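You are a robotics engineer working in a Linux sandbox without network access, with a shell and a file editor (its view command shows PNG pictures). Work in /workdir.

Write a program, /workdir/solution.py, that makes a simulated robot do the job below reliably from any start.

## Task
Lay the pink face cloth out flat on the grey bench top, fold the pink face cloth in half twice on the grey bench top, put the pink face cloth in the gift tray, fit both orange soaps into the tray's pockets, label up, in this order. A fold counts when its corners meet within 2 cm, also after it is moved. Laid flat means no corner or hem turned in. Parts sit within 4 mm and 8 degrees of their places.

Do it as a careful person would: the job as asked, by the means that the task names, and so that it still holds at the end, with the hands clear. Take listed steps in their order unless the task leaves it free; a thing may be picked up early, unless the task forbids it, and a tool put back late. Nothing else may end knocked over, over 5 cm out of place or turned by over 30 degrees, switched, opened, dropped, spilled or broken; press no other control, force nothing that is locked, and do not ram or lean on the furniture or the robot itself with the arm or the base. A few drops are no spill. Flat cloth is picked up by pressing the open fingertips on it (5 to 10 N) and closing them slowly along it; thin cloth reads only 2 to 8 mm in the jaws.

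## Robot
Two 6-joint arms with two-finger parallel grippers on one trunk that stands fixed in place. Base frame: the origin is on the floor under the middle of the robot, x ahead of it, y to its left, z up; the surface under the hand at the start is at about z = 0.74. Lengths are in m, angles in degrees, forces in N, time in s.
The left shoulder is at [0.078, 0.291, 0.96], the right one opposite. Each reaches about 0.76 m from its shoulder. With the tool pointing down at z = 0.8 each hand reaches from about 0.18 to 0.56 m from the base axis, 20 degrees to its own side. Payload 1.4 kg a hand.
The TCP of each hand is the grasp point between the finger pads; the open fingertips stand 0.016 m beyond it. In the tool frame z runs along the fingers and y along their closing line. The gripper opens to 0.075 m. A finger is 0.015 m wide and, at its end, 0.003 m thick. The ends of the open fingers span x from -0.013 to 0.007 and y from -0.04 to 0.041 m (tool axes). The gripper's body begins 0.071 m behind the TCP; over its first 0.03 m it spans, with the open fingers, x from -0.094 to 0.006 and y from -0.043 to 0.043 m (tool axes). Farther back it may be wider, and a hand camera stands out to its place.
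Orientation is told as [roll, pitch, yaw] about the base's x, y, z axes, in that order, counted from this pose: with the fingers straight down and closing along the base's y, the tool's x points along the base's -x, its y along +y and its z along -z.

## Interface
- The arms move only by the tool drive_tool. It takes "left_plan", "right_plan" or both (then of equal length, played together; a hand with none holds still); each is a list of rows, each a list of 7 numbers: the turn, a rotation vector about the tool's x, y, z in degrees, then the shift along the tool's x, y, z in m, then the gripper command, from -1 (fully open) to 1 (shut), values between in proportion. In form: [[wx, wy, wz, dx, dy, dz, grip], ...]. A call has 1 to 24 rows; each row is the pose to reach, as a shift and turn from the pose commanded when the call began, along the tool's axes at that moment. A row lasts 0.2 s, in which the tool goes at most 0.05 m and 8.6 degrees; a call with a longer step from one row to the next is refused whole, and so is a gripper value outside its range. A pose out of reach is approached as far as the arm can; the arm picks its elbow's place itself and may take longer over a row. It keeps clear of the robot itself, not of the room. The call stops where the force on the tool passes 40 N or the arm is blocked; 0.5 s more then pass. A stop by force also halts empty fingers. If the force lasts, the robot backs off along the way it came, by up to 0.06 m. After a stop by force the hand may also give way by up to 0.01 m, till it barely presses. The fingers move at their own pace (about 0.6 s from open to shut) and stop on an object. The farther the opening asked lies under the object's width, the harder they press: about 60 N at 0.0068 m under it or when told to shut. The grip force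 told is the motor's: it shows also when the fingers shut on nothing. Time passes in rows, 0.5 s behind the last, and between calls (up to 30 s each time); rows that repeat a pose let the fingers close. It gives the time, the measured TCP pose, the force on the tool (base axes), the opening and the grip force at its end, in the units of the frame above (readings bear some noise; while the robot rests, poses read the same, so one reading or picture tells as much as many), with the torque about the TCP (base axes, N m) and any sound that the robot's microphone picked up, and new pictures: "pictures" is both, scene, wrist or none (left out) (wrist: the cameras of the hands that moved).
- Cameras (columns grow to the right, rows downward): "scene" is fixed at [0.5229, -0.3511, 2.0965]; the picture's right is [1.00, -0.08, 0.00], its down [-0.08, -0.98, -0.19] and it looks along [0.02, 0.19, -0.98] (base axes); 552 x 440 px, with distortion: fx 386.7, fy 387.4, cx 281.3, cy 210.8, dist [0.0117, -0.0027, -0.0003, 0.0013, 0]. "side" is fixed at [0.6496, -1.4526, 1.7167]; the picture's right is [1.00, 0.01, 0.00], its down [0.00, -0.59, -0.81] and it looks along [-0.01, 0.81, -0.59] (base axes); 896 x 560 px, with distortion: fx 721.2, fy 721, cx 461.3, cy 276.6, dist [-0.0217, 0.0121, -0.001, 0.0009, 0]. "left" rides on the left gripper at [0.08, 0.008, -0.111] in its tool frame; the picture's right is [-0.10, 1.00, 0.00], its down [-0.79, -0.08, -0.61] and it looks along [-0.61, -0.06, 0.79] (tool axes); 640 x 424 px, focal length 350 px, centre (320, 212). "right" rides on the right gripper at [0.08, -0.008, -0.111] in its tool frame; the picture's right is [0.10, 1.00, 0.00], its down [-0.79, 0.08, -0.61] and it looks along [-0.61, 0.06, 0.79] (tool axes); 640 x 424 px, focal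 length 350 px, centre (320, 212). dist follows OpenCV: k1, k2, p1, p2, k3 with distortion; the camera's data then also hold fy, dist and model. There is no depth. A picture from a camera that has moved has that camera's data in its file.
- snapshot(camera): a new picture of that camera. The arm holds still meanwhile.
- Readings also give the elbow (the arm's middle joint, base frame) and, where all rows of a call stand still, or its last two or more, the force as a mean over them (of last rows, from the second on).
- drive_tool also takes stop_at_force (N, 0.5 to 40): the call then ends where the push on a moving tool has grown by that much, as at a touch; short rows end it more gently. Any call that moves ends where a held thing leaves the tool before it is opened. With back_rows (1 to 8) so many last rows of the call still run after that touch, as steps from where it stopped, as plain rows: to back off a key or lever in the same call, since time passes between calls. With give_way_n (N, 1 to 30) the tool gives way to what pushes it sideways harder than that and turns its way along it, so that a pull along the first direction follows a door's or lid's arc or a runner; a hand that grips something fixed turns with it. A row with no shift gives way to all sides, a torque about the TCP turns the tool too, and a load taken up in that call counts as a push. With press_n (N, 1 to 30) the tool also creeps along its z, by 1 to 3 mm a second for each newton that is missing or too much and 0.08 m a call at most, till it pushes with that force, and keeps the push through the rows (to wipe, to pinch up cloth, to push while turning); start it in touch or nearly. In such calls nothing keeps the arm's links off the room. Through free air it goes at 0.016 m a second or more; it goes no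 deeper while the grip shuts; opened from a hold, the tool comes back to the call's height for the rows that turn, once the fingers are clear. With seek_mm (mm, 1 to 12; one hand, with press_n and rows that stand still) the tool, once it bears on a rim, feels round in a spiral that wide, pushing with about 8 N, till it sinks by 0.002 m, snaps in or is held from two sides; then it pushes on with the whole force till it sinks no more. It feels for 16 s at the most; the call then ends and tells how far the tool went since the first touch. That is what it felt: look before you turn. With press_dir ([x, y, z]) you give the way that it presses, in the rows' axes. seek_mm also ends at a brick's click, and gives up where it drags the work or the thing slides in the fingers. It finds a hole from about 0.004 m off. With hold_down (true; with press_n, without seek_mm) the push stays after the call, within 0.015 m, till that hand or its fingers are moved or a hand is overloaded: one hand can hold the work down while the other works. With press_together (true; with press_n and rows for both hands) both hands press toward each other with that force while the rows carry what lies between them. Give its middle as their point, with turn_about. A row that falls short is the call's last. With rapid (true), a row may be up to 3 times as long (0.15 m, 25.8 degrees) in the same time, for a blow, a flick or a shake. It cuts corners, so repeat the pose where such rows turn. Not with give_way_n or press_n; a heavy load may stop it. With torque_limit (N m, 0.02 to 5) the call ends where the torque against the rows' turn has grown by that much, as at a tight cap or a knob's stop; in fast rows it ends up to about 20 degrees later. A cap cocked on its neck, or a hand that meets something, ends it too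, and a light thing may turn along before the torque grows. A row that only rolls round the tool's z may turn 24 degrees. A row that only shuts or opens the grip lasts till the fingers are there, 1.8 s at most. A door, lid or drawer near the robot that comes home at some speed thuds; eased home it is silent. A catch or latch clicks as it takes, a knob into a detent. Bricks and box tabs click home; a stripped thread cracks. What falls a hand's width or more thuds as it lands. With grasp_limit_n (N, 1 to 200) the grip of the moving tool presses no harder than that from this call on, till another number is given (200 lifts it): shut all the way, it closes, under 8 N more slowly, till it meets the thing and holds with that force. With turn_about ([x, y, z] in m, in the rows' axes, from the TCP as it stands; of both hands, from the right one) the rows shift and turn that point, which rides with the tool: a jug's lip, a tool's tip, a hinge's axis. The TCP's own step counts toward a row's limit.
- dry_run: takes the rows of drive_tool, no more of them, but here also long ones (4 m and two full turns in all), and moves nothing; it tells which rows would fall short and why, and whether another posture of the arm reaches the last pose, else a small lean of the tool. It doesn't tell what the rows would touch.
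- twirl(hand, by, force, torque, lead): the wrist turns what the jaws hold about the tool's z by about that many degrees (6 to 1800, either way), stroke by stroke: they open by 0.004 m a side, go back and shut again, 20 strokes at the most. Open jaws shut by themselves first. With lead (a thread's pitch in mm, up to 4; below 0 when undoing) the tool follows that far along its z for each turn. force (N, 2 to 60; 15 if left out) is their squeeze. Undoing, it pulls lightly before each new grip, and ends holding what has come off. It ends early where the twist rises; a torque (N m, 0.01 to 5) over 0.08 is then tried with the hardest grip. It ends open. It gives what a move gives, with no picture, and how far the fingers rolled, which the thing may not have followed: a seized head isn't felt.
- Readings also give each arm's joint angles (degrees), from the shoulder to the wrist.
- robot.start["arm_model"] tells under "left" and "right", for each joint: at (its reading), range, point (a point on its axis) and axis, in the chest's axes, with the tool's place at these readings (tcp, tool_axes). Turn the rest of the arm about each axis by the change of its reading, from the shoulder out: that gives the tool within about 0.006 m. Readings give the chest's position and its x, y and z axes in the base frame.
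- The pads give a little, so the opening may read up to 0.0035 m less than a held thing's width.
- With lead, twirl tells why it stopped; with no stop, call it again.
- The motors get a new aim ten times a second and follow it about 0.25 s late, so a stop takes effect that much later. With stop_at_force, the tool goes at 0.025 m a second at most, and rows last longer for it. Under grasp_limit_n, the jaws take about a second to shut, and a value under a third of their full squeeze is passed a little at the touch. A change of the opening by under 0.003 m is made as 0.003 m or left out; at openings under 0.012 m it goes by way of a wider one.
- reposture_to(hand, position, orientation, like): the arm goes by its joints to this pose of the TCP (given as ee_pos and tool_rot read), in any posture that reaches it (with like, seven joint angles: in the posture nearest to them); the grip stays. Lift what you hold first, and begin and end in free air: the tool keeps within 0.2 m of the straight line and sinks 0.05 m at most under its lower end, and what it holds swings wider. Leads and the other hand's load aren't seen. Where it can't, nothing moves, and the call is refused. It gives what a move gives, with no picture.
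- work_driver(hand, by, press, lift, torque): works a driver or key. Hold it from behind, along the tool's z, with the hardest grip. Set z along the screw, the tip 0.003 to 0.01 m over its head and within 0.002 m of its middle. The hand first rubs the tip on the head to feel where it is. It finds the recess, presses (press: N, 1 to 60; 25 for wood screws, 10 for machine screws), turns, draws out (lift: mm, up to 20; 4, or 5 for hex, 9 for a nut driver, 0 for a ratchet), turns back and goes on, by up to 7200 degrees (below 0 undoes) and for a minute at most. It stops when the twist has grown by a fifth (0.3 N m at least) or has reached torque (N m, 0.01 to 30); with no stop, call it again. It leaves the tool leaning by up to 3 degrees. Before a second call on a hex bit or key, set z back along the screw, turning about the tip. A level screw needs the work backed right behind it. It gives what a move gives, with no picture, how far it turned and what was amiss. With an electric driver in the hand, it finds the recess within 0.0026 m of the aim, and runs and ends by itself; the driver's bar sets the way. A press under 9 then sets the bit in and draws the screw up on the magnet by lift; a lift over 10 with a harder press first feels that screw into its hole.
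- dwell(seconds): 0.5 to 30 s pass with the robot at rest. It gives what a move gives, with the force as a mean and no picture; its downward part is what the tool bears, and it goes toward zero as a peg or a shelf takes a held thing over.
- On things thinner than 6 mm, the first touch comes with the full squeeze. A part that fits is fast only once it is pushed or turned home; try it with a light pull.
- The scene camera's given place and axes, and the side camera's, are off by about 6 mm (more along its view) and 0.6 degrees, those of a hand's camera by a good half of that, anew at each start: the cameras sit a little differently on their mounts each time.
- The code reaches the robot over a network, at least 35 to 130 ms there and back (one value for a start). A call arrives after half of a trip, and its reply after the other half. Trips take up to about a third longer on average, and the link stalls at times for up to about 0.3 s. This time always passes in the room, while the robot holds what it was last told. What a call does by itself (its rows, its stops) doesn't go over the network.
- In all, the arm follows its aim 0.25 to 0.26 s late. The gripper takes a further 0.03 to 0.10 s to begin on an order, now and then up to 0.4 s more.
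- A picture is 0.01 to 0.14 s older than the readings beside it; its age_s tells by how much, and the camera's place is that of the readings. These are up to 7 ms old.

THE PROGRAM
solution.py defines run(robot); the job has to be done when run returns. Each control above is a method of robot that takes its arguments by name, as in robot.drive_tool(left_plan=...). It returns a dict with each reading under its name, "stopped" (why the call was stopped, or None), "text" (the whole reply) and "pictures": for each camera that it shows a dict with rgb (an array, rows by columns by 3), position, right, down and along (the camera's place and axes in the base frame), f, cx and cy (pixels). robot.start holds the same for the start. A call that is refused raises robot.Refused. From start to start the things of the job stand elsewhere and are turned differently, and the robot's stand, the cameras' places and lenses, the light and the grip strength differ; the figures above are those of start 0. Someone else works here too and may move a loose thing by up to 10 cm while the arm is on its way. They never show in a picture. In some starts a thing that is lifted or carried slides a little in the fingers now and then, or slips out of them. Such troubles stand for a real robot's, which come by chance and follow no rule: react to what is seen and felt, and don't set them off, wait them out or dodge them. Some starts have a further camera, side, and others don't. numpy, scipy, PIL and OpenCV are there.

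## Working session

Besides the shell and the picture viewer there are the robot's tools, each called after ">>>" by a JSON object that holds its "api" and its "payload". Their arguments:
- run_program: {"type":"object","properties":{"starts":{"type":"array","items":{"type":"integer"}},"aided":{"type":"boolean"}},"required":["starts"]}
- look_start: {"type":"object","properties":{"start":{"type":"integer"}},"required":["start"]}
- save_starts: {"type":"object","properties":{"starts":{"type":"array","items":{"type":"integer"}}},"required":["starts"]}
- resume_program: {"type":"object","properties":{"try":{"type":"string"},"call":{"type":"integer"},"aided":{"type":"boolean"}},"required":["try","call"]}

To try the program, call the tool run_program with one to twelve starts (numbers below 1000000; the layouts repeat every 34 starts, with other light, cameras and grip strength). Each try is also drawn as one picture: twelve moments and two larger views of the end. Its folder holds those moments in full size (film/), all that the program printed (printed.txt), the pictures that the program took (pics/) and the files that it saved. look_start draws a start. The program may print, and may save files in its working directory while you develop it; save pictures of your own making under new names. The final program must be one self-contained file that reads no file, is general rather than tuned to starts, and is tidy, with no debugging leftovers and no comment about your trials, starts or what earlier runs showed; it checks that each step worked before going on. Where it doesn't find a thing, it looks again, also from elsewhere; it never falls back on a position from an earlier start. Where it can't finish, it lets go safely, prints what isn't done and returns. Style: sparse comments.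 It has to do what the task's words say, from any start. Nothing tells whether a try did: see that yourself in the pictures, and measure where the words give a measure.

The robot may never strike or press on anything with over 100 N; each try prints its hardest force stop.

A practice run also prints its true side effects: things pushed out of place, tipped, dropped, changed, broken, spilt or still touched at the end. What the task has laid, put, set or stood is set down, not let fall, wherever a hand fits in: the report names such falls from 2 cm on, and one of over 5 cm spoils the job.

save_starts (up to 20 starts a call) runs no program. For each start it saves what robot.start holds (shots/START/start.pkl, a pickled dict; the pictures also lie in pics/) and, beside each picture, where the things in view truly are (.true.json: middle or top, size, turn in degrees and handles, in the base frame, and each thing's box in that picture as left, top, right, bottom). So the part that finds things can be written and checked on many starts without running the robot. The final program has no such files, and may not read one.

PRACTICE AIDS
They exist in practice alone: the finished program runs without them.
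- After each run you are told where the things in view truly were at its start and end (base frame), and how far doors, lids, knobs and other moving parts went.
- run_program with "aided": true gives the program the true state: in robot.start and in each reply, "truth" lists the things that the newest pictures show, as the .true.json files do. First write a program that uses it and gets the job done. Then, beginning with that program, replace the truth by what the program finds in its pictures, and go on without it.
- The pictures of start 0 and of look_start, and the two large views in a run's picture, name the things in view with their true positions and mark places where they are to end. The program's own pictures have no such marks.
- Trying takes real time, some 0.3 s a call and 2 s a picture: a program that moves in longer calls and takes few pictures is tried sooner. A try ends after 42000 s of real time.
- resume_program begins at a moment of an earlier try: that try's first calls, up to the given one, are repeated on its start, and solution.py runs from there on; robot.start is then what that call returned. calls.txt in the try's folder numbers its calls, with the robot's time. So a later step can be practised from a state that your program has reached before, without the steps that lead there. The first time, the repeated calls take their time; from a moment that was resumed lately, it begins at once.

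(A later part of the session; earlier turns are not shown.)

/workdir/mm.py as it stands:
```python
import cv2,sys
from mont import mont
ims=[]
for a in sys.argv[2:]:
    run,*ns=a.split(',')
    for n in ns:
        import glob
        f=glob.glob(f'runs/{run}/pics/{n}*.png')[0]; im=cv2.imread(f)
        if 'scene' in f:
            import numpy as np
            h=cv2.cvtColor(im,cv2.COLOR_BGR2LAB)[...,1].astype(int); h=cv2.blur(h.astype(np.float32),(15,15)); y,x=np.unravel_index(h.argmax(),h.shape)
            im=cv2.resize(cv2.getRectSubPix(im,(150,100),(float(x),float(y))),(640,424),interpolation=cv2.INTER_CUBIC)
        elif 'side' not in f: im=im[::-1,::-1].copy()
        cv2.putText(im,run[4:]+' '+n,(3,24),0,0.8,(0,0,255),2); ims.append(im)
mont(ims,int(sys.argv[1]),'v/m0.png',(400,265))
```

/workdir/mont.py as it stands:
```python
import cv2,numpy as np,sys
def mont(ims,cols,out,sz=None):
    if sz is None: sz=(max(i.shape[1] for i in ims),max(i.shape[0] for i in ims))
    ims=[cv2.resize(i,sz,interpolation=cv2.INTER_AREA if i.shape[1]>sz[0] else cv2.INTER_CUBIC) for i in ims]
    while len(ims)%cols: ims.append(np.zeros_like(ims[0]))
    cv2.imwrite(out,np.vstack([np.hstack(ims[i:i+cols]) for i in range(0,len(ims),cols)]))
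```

```bash
cd /workdir; sed -n '/^FOLD2/,/^STOW/p' runs/086_start1156/log.txt | cut -c1-200; cat t9.py | head -30; grep -n "def dev_misfit" -A16 src/z_dev.py; grep -n "def dev_track" -A14 src/z_dev.py
```

```text
FOLD2
  sight left [7. 4.] [-35.   0.] 0.96
  sight left [1. 0.] [-28.   4.] 0.96
  sight left [-5. -2.] [-27.   4.] 0.97
  sight left [ 0. -3.] [-32.   2.] 0.97
DRIFT 5.2
  sight left [-4.  4.] [-32.  -1.] 0.97
  sight left [0. 0.] [-36.   3.] 0.96
  touch   t=147 l p=[0.368 0.286 0.761] e=[0.4 1.3 1.8] rot=[-14.  -0.   2.] F=[-0. -1.  9.] w=0.0525 ff=0.1
  level left 0.4 -3.2
  touch   t=150 l p=[0.368 0.281 0.757] e=[ 0.4 -1.7  3.1] rot=[-2. -0.  2.] F=[-1.  1.  9.] w=0.0527 ff=0.0
  sight left [-1. -2.] [-36.   3.] 0.95
  gauge l in=-0.3 side=0.5 level=5.2
  LEVEL l layers=2 bench=-0.7 step=2.8 trim=-4.5
  pinch   t=154 l p=[0.367 0.267 0.755] e=[-1.5  7.3  2.1] rot=[-16.  -0.   3.] F=[-1.  3. 13.] w=0.0077 ff=26.3
  carry   t=155 l p=[0.367 0.257 0.775] e=[-2.1  2.4 -1.8] rot=[-17.  -0.   2.] F=[ 0.  0. -3.] w=0.0065 ff=19.0
  carry   t=157 l p=[0.373 0.17  0.848] e=[-1.8 -1.2  0.3] rot=[-1.  0.  2.] F=[-7.  2.  0.] w=0.0065 ff=18.3
  carry   t=158 l p=[0.376 0.13  0.851] e=[-2.8 -0.8  0.3] rot=[-0.  0.  2.] F=[-8.  4.  1.] w=0.0065 ff=18.5
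  sight left [ 2. 18.] [-36.   1.] 0.99
  ASIDE 0 [3.] 1
TR lay L tip [380, 109, 95] C [426, 116, 108] D [426, 126, 91] sh [-36, 21] | R tip [191, -540, 171] B [439, 6, 14] A [439, 12, 3] sh [-32, 8] top 123
  carry   t=160 l p=[0.38  0.106 0.826] e=[-0.6 -2.5  0.7] rot=[-1.  0.  2.] F=[-7.  5. -0.] w=0.0065 ff=18.3
  sight left [ 5. -3.] [-36.  19.] 0.99
  ASIDE 0 [5.] 1
  SPAN [np.float64(136.3)] 0
TR lay L tip [384, 84, 70] C [429, 92, 83] D [429, 101, 66] sh [-35, 18] | R tip [191, -540, 171] B [439, 6, 14] A [439, 12, 3] sh [-32, 8] top 98
  carry   t=162 l p=[0.383 0.093 0.809] e=[ 1.  -2.7  1.1] rot=[-1. -0.  2.] F=[-5.  3.  1.] w=0.0065 ff=18.6
  sight left [ 4. -1.] [-36.  16.] 0.99
  ASIDE 0 [5.] 1
  SPAN [np.float64(136.0)] 0
TR lay L tip [384, 75, 53] C [430, 81, 66] D [430, 91, 49] sh [-35, 16] | R tip [190, -540, 171] B [439, 6, 14] A [439, 12, 3] sh [-32, 8] top 81
  carry   t=166 l p=[0.383 0.077 0.777] e=[ 0.1 -0.9  1.8] rot=[0. 0. 2.] F=[-7.  4.  3.] w=0.0065 ff=18.5
  carry   t=167 l p=[0.384 0.077 0.773] e=[ 0.6 -1.1  5.5] rot=[0. 0. 2.] F=[0. 1. 5.] w=0.0065 ff=18.7
  carry   t=169 l p=[0.381 0.063 0.777] e=[-2.6  2.   2. ] rot=[-17.   0.   2.] F=[-7.  4.  3.] w=0.0525 ff=0.1
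  carry   t=171 l p=[0.384 0.061 0.821] e=[ 0.3  0.3 -1.6] rot=[-17.   0.   2.] F=[ 0.  1. -3.] w=0.0525 ff=0.0
ST prepat2 B[-6, 0] C[-3, 7] D[10, 8] max=18 z [3, 11, 24, 23] A [20, -444] top 40 t=172
  carry   t=182 l p=[0.412 0.065 0.795] e=[-2.3  2.2 -2.9] rot=[1. 1. 2.] F=[ 2. -1. -4.] w=0.03 ff=0.1
ST patted2 B[-6, 0] C[-3, 7] D[12, 4] max=19 z [3, 11, 24, 23] A [20, -445] top 40 t=183
LOOK t=188/330 area=0.26 angles=[96, 92, 102, 95] open=0.27 top=0.78 oc=[[0.438, 0.056, 0.763], [0.436, 0.041, 0.764], [0.443, 0.038, 0.751], [0.443, 0.044, 0.743]]
ST fold2 B[-6, 0] C[-3, 7] D[12, 5] max=19 z [3, 11, 24, 23] A [29, -444] top 40 t=188
STOW
import re,glob,sys,numpy as np
from q import nums
from t7 import step
np.set_printoptions(suppress=True,precision=1,linewidth=170)
F=[];Y=[];N=[]
for pat in sys.argv[1:]:
  for f in sorted(glob.glob(f'runs/{pat}_start*/log.txt')):
    t=open(f).read().replace('np.float64','')
    if t.count('STOW\n')!=1 or 'tray moved' in t: continue
    pre,p=t.split('STOW\n'); L=p.split('\n')
    try:
        st=lambda tag,T: nums([l for l in T.split('\n') if l.startswith('ST '+tag) and 'max=' in l][-1].split(tag)[1])
        f2,held,down,fin=st('fold2',pre),st('held',p),st('down',p),st('stow',p)
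        i=[k for k,l in enumerate(L) if l.startswith('ST down')][-1]
        dn,un=L[i-1],L[i+1]; pin=[l for l in L if l.startswith('  pinch')][-1]
        e=lambda l:nums(l.split('e=')[1])[:3]; P=lambda l:np.array(nums(l.split('p=')[1])[:3])*1000; rot=lambda l:nums(l.split('rot=')[1])[:3]; Fo=lambda l:nums(l.split('F=')[1])[:3]
        g=[nums(l) for l in L if l.startswith('  gauge')][-1]; lv=[nums(l) for l in L if l.startswith('  LEVEL')][-1]
    except Exception as x: continue
    w=float(re.search(r'w=([\d.]+)',pin)[1])*1000
    F.append(dict(ez_dn=e(dn)[2],ez_un=e(un)[2],z_un=P(un)[2]-740-lv[1],zA=down[7],zB=down[8],zC=down[9],zD=down[10],reach=np.hypot(P(un)[0]-78,P(un)[1]+291),pitch=rot(un)[1],roll_un=rot(un)[0],roll_dn=rot(dn)[0],w=w,ezp=e(pin)[2],eyp=e(pin)[1],gin=g[0],gside=g[1],step=lv[2],yaw=rot(un)[2],
       f2B=f2[0],f2Bx=f2[1],f2D=f2[4],f2Dx=f2[5],hB=held[0]-f2[0],hzA=held[7],dnB=down[0]-f2[0],Fz=Fo(un)[2],Fzd=Fo(dn)[2]))
    Y.append(np.array(fin[:6])-f2[:6]); N.append(f.split('/')[1].replace('_start','_'))
Y=np.array(Y); print(len(Y),Y.mean(0),Y.std(0))
y=(Y[:,0]+Y[:,2]+Y[:,4])/3
for i in np.argsort(y)[:9]: print(N[i],Y[i],{k:round(float(F[i][k])) for k in ('ez_dn','ez_un','z_un','zA','zD','reach','pitch','w','ezp','gin','hzA','dnB','f2B')})
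print('mean',{k:(round(float(np.mean([f[k] for f in F])),1),round(float(np.std([f[k] for f in F])),1)) for k in F[0]})
print('A along'); step(F,np.clip(y,-12,12),3)
print('A across'); step(F,(Y[:,1]+Y[:,3]+Y[:,5])/3,3)
print('mid across'); step(F,(Y[:,3]+Y[:,5]-Y[:,1])/2,3)
print('DC across'); step(F,Y[:,5]-Y[:,3],3)
36:def dev_misfit():
37-    t = TRUTH.get('wooden gift tray')
38-    if not t: return ''
39-    tray = level_pose(t['centre'], 0.772, t['yaw'])
40-    fits = [(misfit(level_pose(s['centre'], s['centre'][2], s['yaw']), tray, k), s['tilt']) for s in TRUTH.get('soaps', []) for k in (0, 1)]
41-    return ' '.join(f"true {(f[0][0] * 1000).round(1)} {f[0][1]:.0f} {f[1]}" for f in fits if norm(f[0][0][:2]) < 0.04) + f" tray {t['centre'][:2]} {t['yaw']}"
42-
43-def dev_resync(rig):
44-    for h in HANDS:
45-        R = tool(55 * SIGN[h]); p = over((0.21, 0.53 * SIGN[h]), 0.17, R)
46-        rig.reply = rig.robot.reposture_to(hand=h, position=p.tolist(), orientation=Rot.from_matrix(R @ DOWN).as_euler('xyz', degrees=True).tolist())
47-        rig.arms[h].sent = rig.arms[h].goal = (p, R)
48-def true_pairs(u, v):
49-    """fold 1: {hand: top - bottom}"""
50-    oc = np.array(TRUTH['pink face cloth']['own_corners']); k = np.argsort(-oc[:, :2] @ v); out = {}
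51-    for h, pair in zip(HANDS, (k[:2], k[2:])):
52-        b, t = pair[np.argsort(oc[pair, 2])]; out[h] = (t, b)
66:def dev_track(tag, job, u, v):
67-    """own corners (ordered as at the flat look) and fingertips, in u, v"""
68-    oc = np.array(TRUTH['pink face cloth']['own_corners'])[VAR['order']]; B = np.array([u, v])
69-    r = lambda a: np.round(np.asarray(a) * 1000).astype(int).tolist()
70-    f = lambda p: r(np.r_[B @ p[:2], p[2] - BENCH])
71-    log('TR', tag, 'L tip', f(tips(*job.rig.pose('left'))), 'C', f(oc[0]), 'D', f(oc[3]), 'sh', r(B @ job.shift['left']), '| R tip', f(tips(*job.rig.pose('right'))), 'B', f(oc[1]), 'A', f(oc[2]), 'sh', r(B @ job.shift['right']), 'top', r(TRUTH['pink face cloth']['top_z'] - BENCH))
72-def dev_order(quad):
73-    oc = np.array(TRUTH['pink face cloth']['own_corners'])[:, :2]
74-    VAR['order'] = k = [int(np.argmin(np.linalg.norm((oc - oc.mean(0)) - (q - quad.mean(0)), axis=1))) for q in quad]
75-    VAR['pairs'] = dict(left=(k[0], k[3]), right=(k[1], k[2]))
76-def dev_bite(job, spots, u, v):
77-    job.rig.stay(HANDS, pictures='wrist'); dev_reply(job.rig.robot.snapshot(camera='scene')); dev_track('pinch', job, u, v)
78-    oc = np.array(TRUTH['pink face cloth']['own_corners'])[VAR['order']]
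79-    log('BITE', *[f"{h[0]} gauged {(s.at - s.mark) @ u * 1000:.0f} true {265 - (oc[j, :2] - oc[i, :2]) @ u * 1000:.0f}" for (h, s), (i, j) in zip(spots.items(), ((0, 3), (1, 2)))])
80-def dev_view(job, tag, hand, xy, way):
```

View /workdir/runs/086_start1171/film.png

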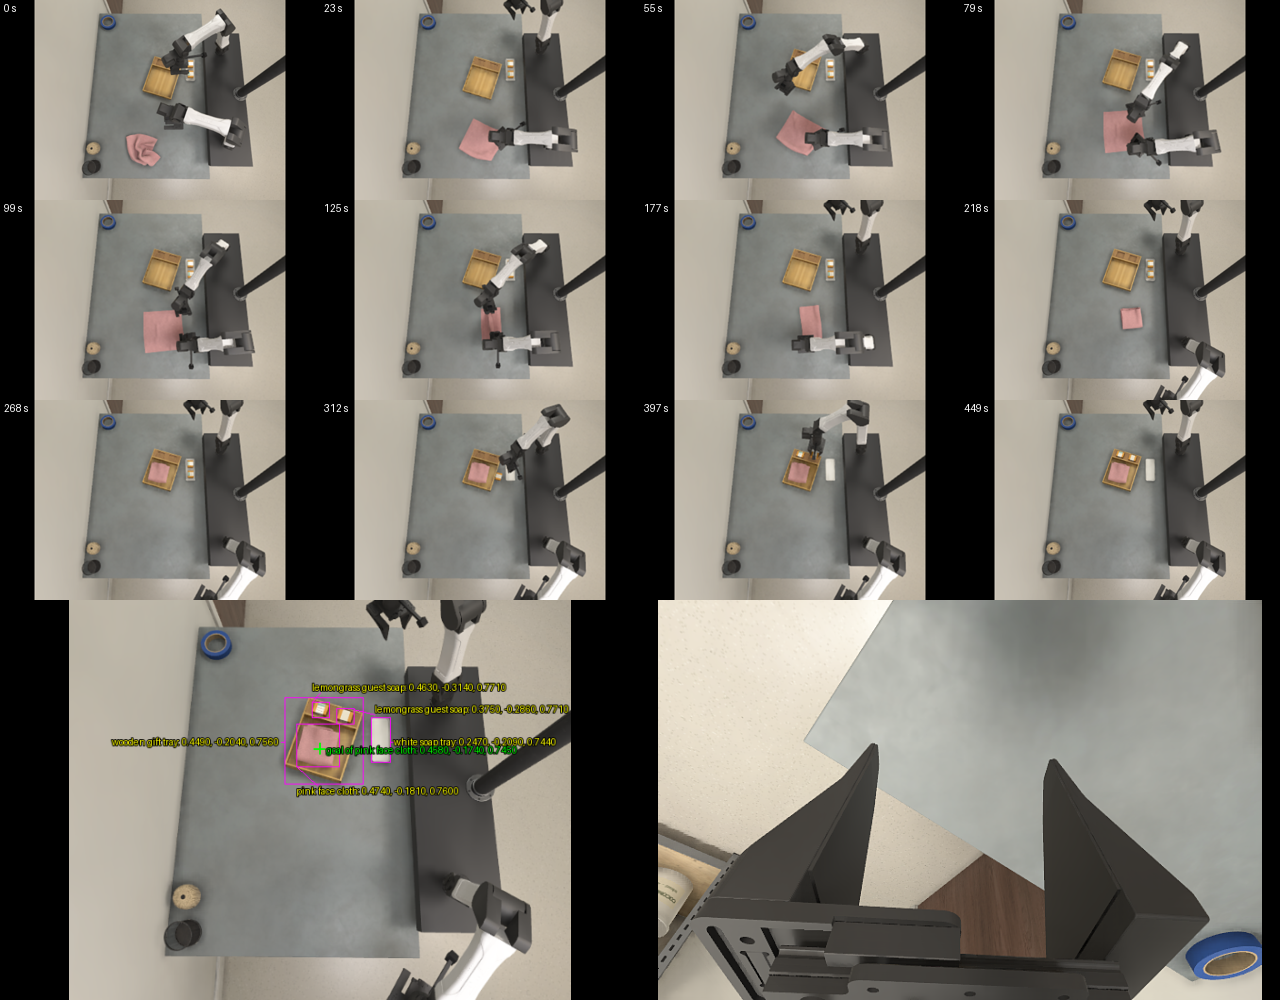

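```bash
cd /workdir; sed -n '/^SURVEY/,$p' runs/086_start1171/log.txt | cut -c1-250; ls runs/086_start1171/pics | grep png | tail -50 | tr '\n' ' '
```

```text
SURVEY 267.9 [ 0.439 -0.209  0.775] -108 [array([ 0.236, -0.176,  0.754]), array([ 0.234, -0.254,  0.754])] {'rough': 1.07, 'tray': (1.07, 0.8818602974401828), 'soaps': [0.23, 0.19, 0.02]}
PLAN right [-0.4 -0. 17.8] [168.  0. 90.] 0 0
  soap [ 0.246 -0.17   0.754] {'soaps': [0.88, 0.44, 0.01], 'soap': [0.97, 0.97, 0.97, 0.97, 0.97, 0.97, 0.97]} [ 248.7 -169.8 750.1] [-8.7 1.8 85.6]
  bring   t=276 r p=[ 0.25  -0.17   0.792] e=[ 0.3 -1.  -1.5] rot=[-2.  3. -5.] F=[ 5.  1. -2.] w=0.0699 ff=0.0
  soap [ 0.247 -0.166  0.75 ] {'soaps': [0.95, 0.82, 0.04], 'soap': [0.99, 0.99, 0.46, 0.99, 0.99, 0.99, 0.99]} [ 247.6 -166.3 751.2] [-4.4 0.8 85.4]
  bring   t=282 r p=[ 0.248 -0.167  0.769] e=[-1.2 -0.9 -0.3] rot=[-1.  8. -5.] F=[ 3.  2. -3.] w=0.0699 ff=0.1
  at soap [ 0.7 0.3 16.9] [168.5 -0.2 90.1] want [-0.4 -0. 17.8] [168.  0. 90.] {'soap': [0.99, 0.99, 0.99, 0.99, 0.99, 0.99, 0.99]}
  grip    t=285 r p=[ 0.247 -0.167  0.769] e=[-2.1 -1.1 -0. ] rot=[-1.  8. -5.] F=[ 2.  2. -1.] w=0.0516 ff=16.5
  | ['stopped in row 5 (right hand): the held thing left the tool; the commanded pose is now the measured one']
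  held None {'soap': [0.34, 0.36, 0.33, 0.51, 0.34, 0.31, 0.39]}
  reposture t=295 r p=[ 0.21  -0.531  0.929] e=[-0.2 -0.8  3.3] rot=[  0.  -0. -55.] F=[ 1. -1.  1.] w=0.075 ff=0.0
SURVEY 294.4 [ 0.439 -0.209  0.775] -108 [array([ 0.254, -0.168,  0.754]), array([ 0.234, -0.254,  0.754])] {'rough': 1.07, 'tray': (1.07, 0.8809188319793744), 'soaps': [0.46, 0.19, 0.02]}
PLAN right [ 0. 0. 16.] [180.  0. -0.] 0 180
  soap [ 0.272 -0.16   0.754] {'soaps': [0.88, 0.45, 0.04], 'soap': [1.0, 1.0, 1.0, 1.0, 1.0, 1.0, 1.0]} [ 272.5 -160.  755. ] [ -6.1  3.4 101.3]
  bring   t=304 r p=[ 0.273 -0.159  0.796] e=[ 2.1  0.6 -1. ] rot=[  6.  -4. -79.] F=[ 1. -2.  4.] w=0.057 ff=0.0
  soap [ 0.271 -0.158  0.755] {'soaps': [0.87, 0.07], 'soap': [1.0, 1.0, 1.0, 1.0, 1.0, 1.0, 1.0]} [ 270.2 -158.  755.9] [ -7.1  2.8 101.5]
  bring   t=306 r p=[ 0.269 -0.157  0.771] e=[ 1.   0.7 -0.6] rot=[  7.  -3. -79.] F=[ 1. -2.  4.] w=0.057 ff=0.0
  at soap [ 0.2 -2.2 14.7] [179.8  0.6 -0.4] want [ 0. 0. 16.] [180.  0. -0.] {'soap': [1.0, 1.0, 1.0, 1.0, 0.54, 1.0, 1.0]}
  grip    t=309 r p=[ 0.268 -0.157  0.77 ] e=[-0.4  0.4 -1.5] rot=[  7.  -3. -79.] F=[ 1. -1.  3.] w=0.0396 ff=16.2
  | ['stopped in row 5 (right hand): the held thing left the tool; the commanded pose is now the measured one']
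  reposture t=317 r p=[ 0.207 -0.526  0.925] e=[-2.5  3.8 -1.2] rot=[  0.   1. -55.] F=[-2.  4. -1.] w=0.0747 ff=0.0
SURVEY 316.0 [ 0.439 -0.209  0.775] -108 [array([ 0.234, -0.254,  0.754]), array([ 0.322, -0.158,  0.754])] {'rough': 1.02, 'tray': (1.02, 0.8796980250336671), 'soaps': [0.2, 0.12, 0.05]}
PLAN right [-0.4 -0. 17.8] [168.  0. 90.] 0 0
  soap [ 0.244 -0.25   0.754] {'soaps': [0.87, 0.05], 'soap': [0.97, 0.97, 0.97, 0.97, 0.97, 0.97, 0.97]} [ 247.6 -250.4 750.1] [-8.9 2.4 85.4]
  bring   t=323 r p=[ 0.249 -0.249  0.792] e=[ 1.2  0.8 -1.9] rot=[-2.  3. -5.] F=[ 2. -1.  2.] w=0.0717 ff=0.1
  soap [ 0.244 -0.246  0.75 ] {'soaps': [0.92, 0.04], 'soap': [0.99, 0.99, 0.45, 0.99, 0.99, 0.99, 0.99]} [ 246.3 -247.2 750.5] [-4.2 1.3 85.4]
  bring   t=326 r p=[ 0.25  -0.246  0.767] e=[ 1.8  0.8 -1.5] rot=[-1.  7. -4.] F=[-5.  0.  3.] w=0.0717 ff=0.1
  at soap [ 3.4 -1.3 16.5] [168.9 -0.3 90.6] want [-0.4 -0. 17.8] [168.  0. 90.] {'soap': [0.99, 0.99, 0.99, 0.99, 0.99, 0.99, 0.99]}
  grip    t=329 r p=[ 0.251 -0.246  0.767] e=[ 2.2  0.8 -1.5] rot=[-1.  7. -4.] F=[-4.  1.  2.] w=0.0516 ff=16.3
  held [ 3.9 0.3 16.2] [168.4 -0.1 90.3] {'soap': [0.99, 0.99, 0.99, 0.99, 0.99, 0.99, 0.99]}
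  held [ 5.3 0. 16.4] [169.6  0.1 90.2] {'soap': [1.0, 1.0, 1.0, 1.0, 1.0, 1.0, 1.0]}
  tray [ 459.3 -208.8 767.8] [  0.4  -1.3 -111.4] {'rough': 0.43, 'tray': [0.61, 0.98, 0.98, 0.98, 0.98, 0.98, 0.98, 0.98, 0.98, 0.98]}
  MISFIT [-14.498  -5.487  47.938] 3.9 2.0 | true [-16.   -5.8  49. ] 4 4 tray [0.449, -0.204] -107.0
  bring   t=339 r p=[ 0.462 -0.326  0.813] e=[-1.4 -0.1 -0.2] rot=[  -0.    9. -111.] F=[-8.  3.  0.] w=0.0516 ff=17.0
  held [ 5.4 -0.1 16.2] [169.6 -0.  90.4] {'soap': [1.0, 1.0, 1.0, 1.0, 1.0, 1.0, 1.0]}
  tray [ 459.8 -207.9 767.7] [  0.5  -1.2 -111.2] {'tray': [0.99]}
  MISFIT [-1.887 -1.783 28.167] -0.5 0.9 | true [-2.6 -1.7 29. ] -1 2 tray [0.449, -0.204] -107.0
  bring   t=344 r p=[ 0.462 -0.325  0.798] e=[-1.9 -0.3 -0.1] rot=[   0.    9. -111.] F=[-1.  1. -5.] w=0.0516 ff=17.1
  held [ 5.5 -0.2 15.9] [169.2 -0.4 90.4] {'soap': [1.0, 1.0, 1.0, 1.0, 1.0, 1.0, 1.0]}
  tray [ 460.2 -207.2 769.4] [  0.4  -0.8 -111.2] {'tray': [0.99]}
  MISFIT [-1.927 -1.691 13.271] -0.2 1.3 | true [-2.6 -1.7 13. ] 0 2 tray [0.449, -0.204] -107.0
  bring   t=350 r p=[ 0.463 -0.324  0.8  ] e=[-1.1  0.2  1.6] rot=[   0.   10. -111.] F=[-7.  2.  1.] w=0.0516 ff=16.5
  held [ 5.1 0. 16.3] [169.5 -0.2 90.4] {'soap': [1.0, 1.0, 1.0, 1.0, 1.0, 1.0, 1.0]}
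  tray [ 459.7 -206.5 768.2] [  0.1  -0.9 -111.1] {'tray': [0.99]}
  MISFIT [-0.59  -1.161 16.51 ] -0.2 0.5 | true [-1.6 -1.4 17. ] 0 3 tray [0.449, -0.204] -107.0
  lower   t=354 r p=[ 0.47  -0.326  0.792] e=[ 5.7 -2.6 11.4] rot=[   2.   10. -110.] F=[ 4. -1.  2.] w=0.0516 ff=16.7
  held [ 5.6 -0.4 15.8] [169.2 -0.4 90.5] {'soap': [0.97, 0.97, 0.97, 0.97, 0.97, 0.97, 0.97]}
  tray [ 460.3 -206.  768.8] [  0.4  -0.8 -111.1] {'tray': [0.98]}
  MISFIT [ 6.325 -1.022  7.604] -0.0 1.0 | true [ 5.4 -0.3  8. ] 0 3 tray [0.449, -0.204] -107.0
  bring   t=361 r p=[ 0.464 -0.323  0.798] e=[-0.9 -0.4 -1. ] rot=[   0.   10. -111.] F=[ 6. -2. -3.] w=0.0516 ff=16.6
  held [ 5.9 -0.6 15.6] [168.7 -0.5 90.5] {'soap': [0.99, 0.99, 0.99, 0.99, 0.99, 0.99, 0.99]}
  tray [ 460.3 -204.8 769.4] [  0.3  -0.8 -111. ] {'tray': [0.99]}
  MISFIT [-1.165 -1.162 13.498] -0.2 0.9 | true [-1.6 -1.4 13. ] 0 2 tray [0.449, -0.204] -107.0
  bring   t=364 r p=[ 0.464 -0.321  0.798] e=[-0.4  0.1 -0.2] rot=[   1.   10. -110.] F=[ 7. -3. -2.] w=0.0516 ff=16.6
  held [ 5.2 0.1 16.1] [169.3 -0.1 90.4] {'soap': [0.97, 0.97, 0.97, 0.97, 0.97, 0.97, 0.97]}
  tray [ 460. -205.1 769.7] [  0.3  -0.8 -110.9] {'tray': [0.99]}
  MISFIT [-1.155  0.914 12.839] -0.0 0.7 | true [-2.2  0.5 13. ] 0 3 tray [0.449, -0.204] -107.0
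  lower   t=369 r p=[ 0.465 -0.323  0.786] e=[ 1.1 -2.7  3.6] rot=[   1.    9. -110.] F=[ 6. -3. -1.] w=0.0516 ff=16.6
  held [ 5.1 -0.2 15.8] [168.5 -0.4 90.5] {'soap': [0.99, 0.99, 0.99, 0.99, 0.99, 0.99, 0.99]}
  tray [ 460.3 -205.5 769.2] [  0.3  -0.8 -111.1] {'tray': [0.97]}
  MISFIT [ 0.35  -0.64   1.095] 0.2 0.7 | true [-0.7 -1.1  1. ] 0 2 tray [0.449, -0.204] -107.0
  SEATED [ 0.696 -0.919 -0.414] -0.6 4.1 | true [ 0.3 -0.8  0. ] 0 0 tray [0.448, -0.204] -107.0 {'soap': [1.0, 1.0, 1.0, 1.0, 1.0, 1.0, 1.0], 'tray': [0.94]}
SURVEY 376.0 [ 0.439 -0.209  0.774] -108 [array([ 0.322, -0.158,  0.754])] {'rough': 0.99, 'tray': (0.99, 0.8286002760642786), 'soaps': [0.29, 0.12, 0.05]}
PLAN right [ 0. 0. 16.] [180.  0. 90.] 1 0
  soap [ 0.332 -0.152  0.754] {'soaps': [0.19, 0.13, 0.05], 'soap': [0.99, 0.99, 0.99, 0.99, 0.99, 0.99, 0.99]} [ 334.8 -152.3 747.4] [-5.  0.4 70.2]
  bring   t=383 r p=[ 0.334 -0.151  0.79 ] e=[0.9 0.4 0.3] rot=[ -0.  -5. -20.] F=[ 2. -1.  3.] w=0.0705 ff=0.1
  soap [ 0.331 -0.148  0.747] {'soaps': [0.2, 0.13, 0.11], 'soap': [1.0, 1.0, 1.0, 1.0, 1.0, 1.0, 1.0]} [ 333.5 -149.5 746.8] [-4.8 -0.1 70.4]
  bring   t=389 r p=[ 0.33  -0.15   0.764] e=[-2.1 -0.7  0.9] rot=[ -0.  -4. -20.] F=[3. 0. 7.] w=0.0705 ff=0.4
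  at soap [-0.8 1.9 17.1] [-180.   0.9  89.8] want [ 0. 0. 16.] [180.  0. 90.] {'soap': [1.0, 1.0, 1.0, 1.0, 1.0, 1.0, 1.0]}
  grip    t=392 r p=[ 0.329 -0.15   0.762] e=[-3.3 -1.3 -0.3] rot=[ -0.  -4. -20.] F=[ 1. -0.  7.] w=0.0516 ff=15.9
  held [-1.8 0.5 16.3] [179.9  0.6 89.9] {'soap': [1.0, 1.0, 1.0, 1.0, 1.0, 1.0, 1.0]}
  held [-1. -0.2 16.5] [-179.6  1.1  89.9] {'soap': [1.0, 1.0, 1.0, 1.0, 1.0, 1.0, 1.0]}
  tray [ 457.5 -214.4 769.3] [  1.7  -1.3 -111.5] {'tray': [0.92]}
  MISFIT [-11.975  -3.048  51.64 ] 4.5 2.2 | true [-14.9  -1.3  52. ] 4 176 true [-0.7 -1.1  0. ] 0 0 tray [0.449, -0.204] -107.0
  bring   t=401 r p=[ 0.378 -0.288  0.8  ] e=[-0.3  0.6  0.6] rot=[   1.   -2. -112.] F=[ 5. -2. -3.] w=0.0516 ff=16.4
  held [-0.8 -0.1 16.2] [-179.6  0.9  90. ] {'soap': [1.0, 1.0, 1.0, 1.0, 1.0, 1.0, 1.0]}
  tray [ 456.8 -210.8 769.7] [  1.8  -1.2 -111.1] {'tray': [0.9]}
  MISFIT [ 0.763 -2.09  14.526] -0.5 0.3 | true [-1.3 -1.3 16. ] -1 178 true [-0.7 -1.1  0. ] 0 0 tray [0.449, -0.204] -107.0
  bring   t=406 r p=[ 0.378 -0.285  0.8  ] e=[0.4 1.2 0.4] rot=[   1.   -1. -111.] F=[-7.  1.  0.] w=0.0516 ff=15.6
  held [-0.8 -0.1 16.1] [-179.5  1.  90. ] {'soap': [1.0, 1.0, 1.0, 1.0, 1.0, 1.0, 1.0]}
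  tray [ 456.9 -211.2 770. ] [  1.8  -0.7 -111.1] {'tray': [0.88]}
  MISFIT [-0.186  1.646 15.04 ] 0.4 0.2 | true [-1.5  2.8 16. ] 0 178 true [-0.7 -1.1  0. ] 0 0 tray [0.449, -0.204] -107.0
  lower   t=410 r p=[ 0.384 -0.287  0.792] e=[ 5.6 -0.1 10.2] rot=[   2.   -0. -111.] F=[ 4. -0.  4.] w=0.0516 ff=16.3
  held [-0.6 -0. 14.6] [177.9  0.2 90.2] {'soap': [1.0, 1.0, 1.0, 1.0, 1.0, 1.0, 1.0]}
  tray [ 457.6 -210.  770.3] [  1.8  -0.6 -111.1] {'tray': [0.88]}
  MISFIT [5.69  0.697 7.013] 0.1 1.2 | true [4.2 1.4 8. ] 0 177 true [-0.7 -1.1  0. ] 0 0 tray [0.449, -0.204] -107.0
  bring   t=416 r p=[ 0.378 -0.285  0.799] e=[-0.1 -0.1  0.4] rot=[   1.   -1. -111.] F=[ 5. -1. -3.] w=0.0516 ff=16.5
  held [-1. -0.2 16.1] [179.3  1.  90. ] {'soap': [1.0, 1.0, 1.0, 1.0, 1.0, 1.0, 1.0]}
  tray [ 456.6 -210.5 769.8] [  1.7  -1.1 -111. ] {'tray': [0.9]}
  MISFIT [ 0.347  0.43  13.922] -0.1 0.6 | true [-1.2  1.9 15. ] 0 178 true [-0.7 -1.1  0. ] 0 0 tray [0.449, -0.204] -107.0
  bring   t=418 r p=[ 0.377 -0.285  0.799] e=[ 0.1 -0.6  0. ] rot=[   1.   -1. -111.] F=[ 5. -1. -3.] w=0.0516 ff=16.1
  held [-0.7 -0.3 16.4] [179.4  1.  89.9] {'soap': [1.0, 1.0, 1.0, 1.0, 1.0, 1.0, 1.0]}
  tray [ 457. -210.4 770.3] [  1.7  -0.8 -111.1] {'tray': [0.89]}
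  MISFIT [-1.616  0.745 13.836] 0.4 0.5 | true [-3.4  2.2 15. ] 0 178 true [-0.7 -1.1  0. ] 0 0 tray [0.449, -0.204] -107.0
  lower   t=422 r p=[ 0.381 -0.282  0.791] e=[3.4 2.3 8.4] rot=[   1.    1. -111.] F=[ 5. -1.  4.] w=0.0516 ff=16.1
  held [-1. -0.3 16.1] [178.9  0.6 90. ] {'soap': [0.98, 0.98, 0.98, 0.98, 0.98, 0.98, 0.98]}
  tray [ 457. -210.2 769.7] [  1.7  -0.7 -111.1] {'rough': 0.31, 'tray': [0.85, 0.85, 0.85, 0.42, 0.85, 0.48, 0.85, 0.48, 0.58, 0.48]}
  MISFIT [1.197 4.577 5.955] 0.1 1.1 | true [-0.1  5.3  7. ] 0 176 true [-0.7 -1.1  0. ] 0 0 tray [0.449, -0.204] -107.0
  bring   t=428 r p=[ 0.376 -0.284  0.799] e=[-0.8 -0.  -0.4] rot=[   1.   -0. -111.] F=[ 5. -1. -2.] w=0.0516 ff=16.0
  held [-0.8 0.1 15.8] [179.5  0.8 89.9] {'soap': [1.0, 1.0, 1.0, 1.0, 1.0, 1.0, 1.0]}
  tray [ 457.8 -210.7 770.2] [  1.8  -1.1 -111.1] {'tray': [0.89]}
  MISFIT [-2.78   0.928 13.377] 0.1 0.4 | true [-4.3  1.9 14. ] 0 178 true [-0.7 -1.1  0. ] 0 0 tray [0.449, -0.204] -107.0
  bring   t=432 r p=[ 0.377 -0.288  0.799] e=[-0.8 -0.  -0.3] rot=[   1.   -1. -112.] F=[ 6. -0. -2.] w=0.0516 ff=15.8
  held [-0.7 -0. 15.9] [179.4  0.8 90. ] {'soap': [1.0, 1.0, 1.0, 1.0, 1.0, 1.0, 1.0]}
  tray [ 458.1 -213.2 770.1] [  1.8  -1.1 -111.4] {'tray': [0.9]}
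  MISFIT [-1.794 -0.232 13.722] -0.1 0.2 | true [-3.1  1.3 15. ] 0 178 true [-0.7 -1.1  0. ] 0 0 tray [0.449, -0.204] -107.0
  bring   t=438 r p=[ 0.378 -0.289  0.799] e=[ 0.2  1.  -0.4] rot=[   1.   -0. -112.] F=[ 5. -2. -2.] w=0.0516 ff=16.0
  held [-1.1 0. 16. ] [179.3  0.6 90. ] {'soap': [1.0, 1.0, 1.0, 1.0, 1.0, 1.0, 1.0]}
  tray [ 457.4 -211.  770. ] [  1.7  -1.1 -111.2] {'tray': [0.9]}
  MISFIT [ 0.6   -3.004 13.509] -0.3 0.2 | true [-1.3 -1.3 15. ] -1 178 true [-0.7 -1.1  0. ] 0 0 tray [0.449, -0.204] -107.0
  lower   t=442 r p=[ 0.379 -0.288  0.785] e=[ 1.7 -0.3  2.9] rot=[   1.   -0. -111.] F=[ 7. -1.  1.] w=0.0516 ff=15.7
  held [-1.2 -0.3 15.9] [178.4 -0.1 90. ] {'soap': [0.89, 0.88, 0.89, 0.88, 0.9, 0.9, 0.88]}
  tray [ 457.2 -210.8 770.1] [  1.8  -0.8 -111.1] {'tray': [0.88]}
  MISFIT [ 1.612 -1.604  0.261] -0.3 0.1 | true [-0.6 -0.1  1. ] 0 178 true [-0.7 -1.1  0. ] 0 0 tray [0.449, -0.204] -107.0
  SEATED [ 1.241 -1.251 -0.693] -0.3 3.1 | true [-0.6 -0.1  0. ] 0 180 true [-0.7 -1.1  0. ] 0 0 tray [0.449, -0.204] -107.0 {'soap': [1.0, 1.0, 1.0, 1.0, 1.0, 1.0, 1.0], 'tray': [0.86]}
END 449.4 true [-0.6 -0.1  0. ] 0 180 true [-0.7 -1.1  0. ] 0 0 tray [0.449, -0.204] -107.0
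197_right.png 201_right.png 207_right.png 211_right.png 214_right.png 219_scene.png 224_right.png 229_right.png 234_scene.png 236_right.png 239_right.png 244_right.png 247_right.png 249_right.png 254_scene.png 256_right.png 259_right.png 261_right.png 263_right.png 269_scene.png 271_right.png 273_right.png 275_right.png 277_right.png 279_right.png 283_right.png 288_right.png 293_right.png 294_right.png 301_right.png 304_right.png 305_right.png 307_right.png 312_scene.png 314_right.png 316_right.png 321_right.png 323_right.png 325_right.png 329_right.png 334_right.png 335_right.png 340_right.png 342_right.png 343_right.png 349_right.png 353_right.png 358_right.png 359_right.png 361_right.png 
```

```bash
cd /workdir; python3 mm.py 3 086_start1171,239_right 086_start1171,249_right 086_start1171,261_right 086_start1171,263_right 086_start1171,314_right 086_start1171,316_right 086_start1171,271_right 086_start1171,273_right 086_start1171,361_right 2>&1 | tail -3; for f in runs/*/log.txt; do n=$(sed -n '/^SURVEY/,$p' $f | grep -c "held thing left"); if [ "$n" -gt 0 ]; then echo $f $n $(grep END $f | cut -c1-90); fi; done; grep -l SURVEY runs/*/log.txt | wc -l
```

```text
runs/011_start13/log.txt 1
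runs/012_start19/log.txt 1
runs/014_start2/log.txt 2
runs/068_start709/log.txt 1 END 342.3 true [-1.8 1. 0. ] 0 0 true [-1.2 0. 0. ] 0 0 tray [0.42, -0.437] 90.0
runs/082_start1031/log.txt 1 END 352.1 true [-0.7 -0.4 0. ] 0 0 true [-0.1 -0.8 0. ] 0 0 tray [0.494, -0.324] -78.0
runs/082_start1036/log.txt 1 END 360.2 true [ 0.4 -0.8 0. ] -0 0 true [0.7 0.8 0. ] -0 0 tray [0.501, -0.452] -158.0
runs/082_start1043/log.txt 1 END 403.6 true [0.8 1.5 0. ] 0 0 true [-0.2 -0.3 0. ] 0 0 tray [0.523, -0.387] -137.0
runs/082_start1047/log.txt 1 END 363.5 true [ 0.9 -0.6 0. ] 0 0 true [0.6 0.2 0. ] 0 0 tray [0.458, -0.272] -113.0
runs/085_start1136/log.txt 1 END 347.3 true [-0.2 0.3 0. ] 0 0 true [-0.5 -0.4 0. ] 0 0 tray [0.577, -0.391] 135.0
runs/086_start1171/log.txt 2 END 449.4 true [-0.6 -0.1 0. ] 0 180 true [-0.7 -1.1 0. ] 0 0 tray [0.449, -0.204] -107.
runs/086_start1178/log.txt 1 END 443.4 true [ 1.7 -0.3 0. ] 0 0 true [ 0.9 -0.5 0. ] 0 0 tray [0.459, -0.32] 144.0
runs/086_start1180/log.txt 1 END 387.5 true [-0.8 0.6 0. ] 0 0 true [0.1 0.9 0. ] 0 0 tray [0.486, -0.131] -164.0
126
```

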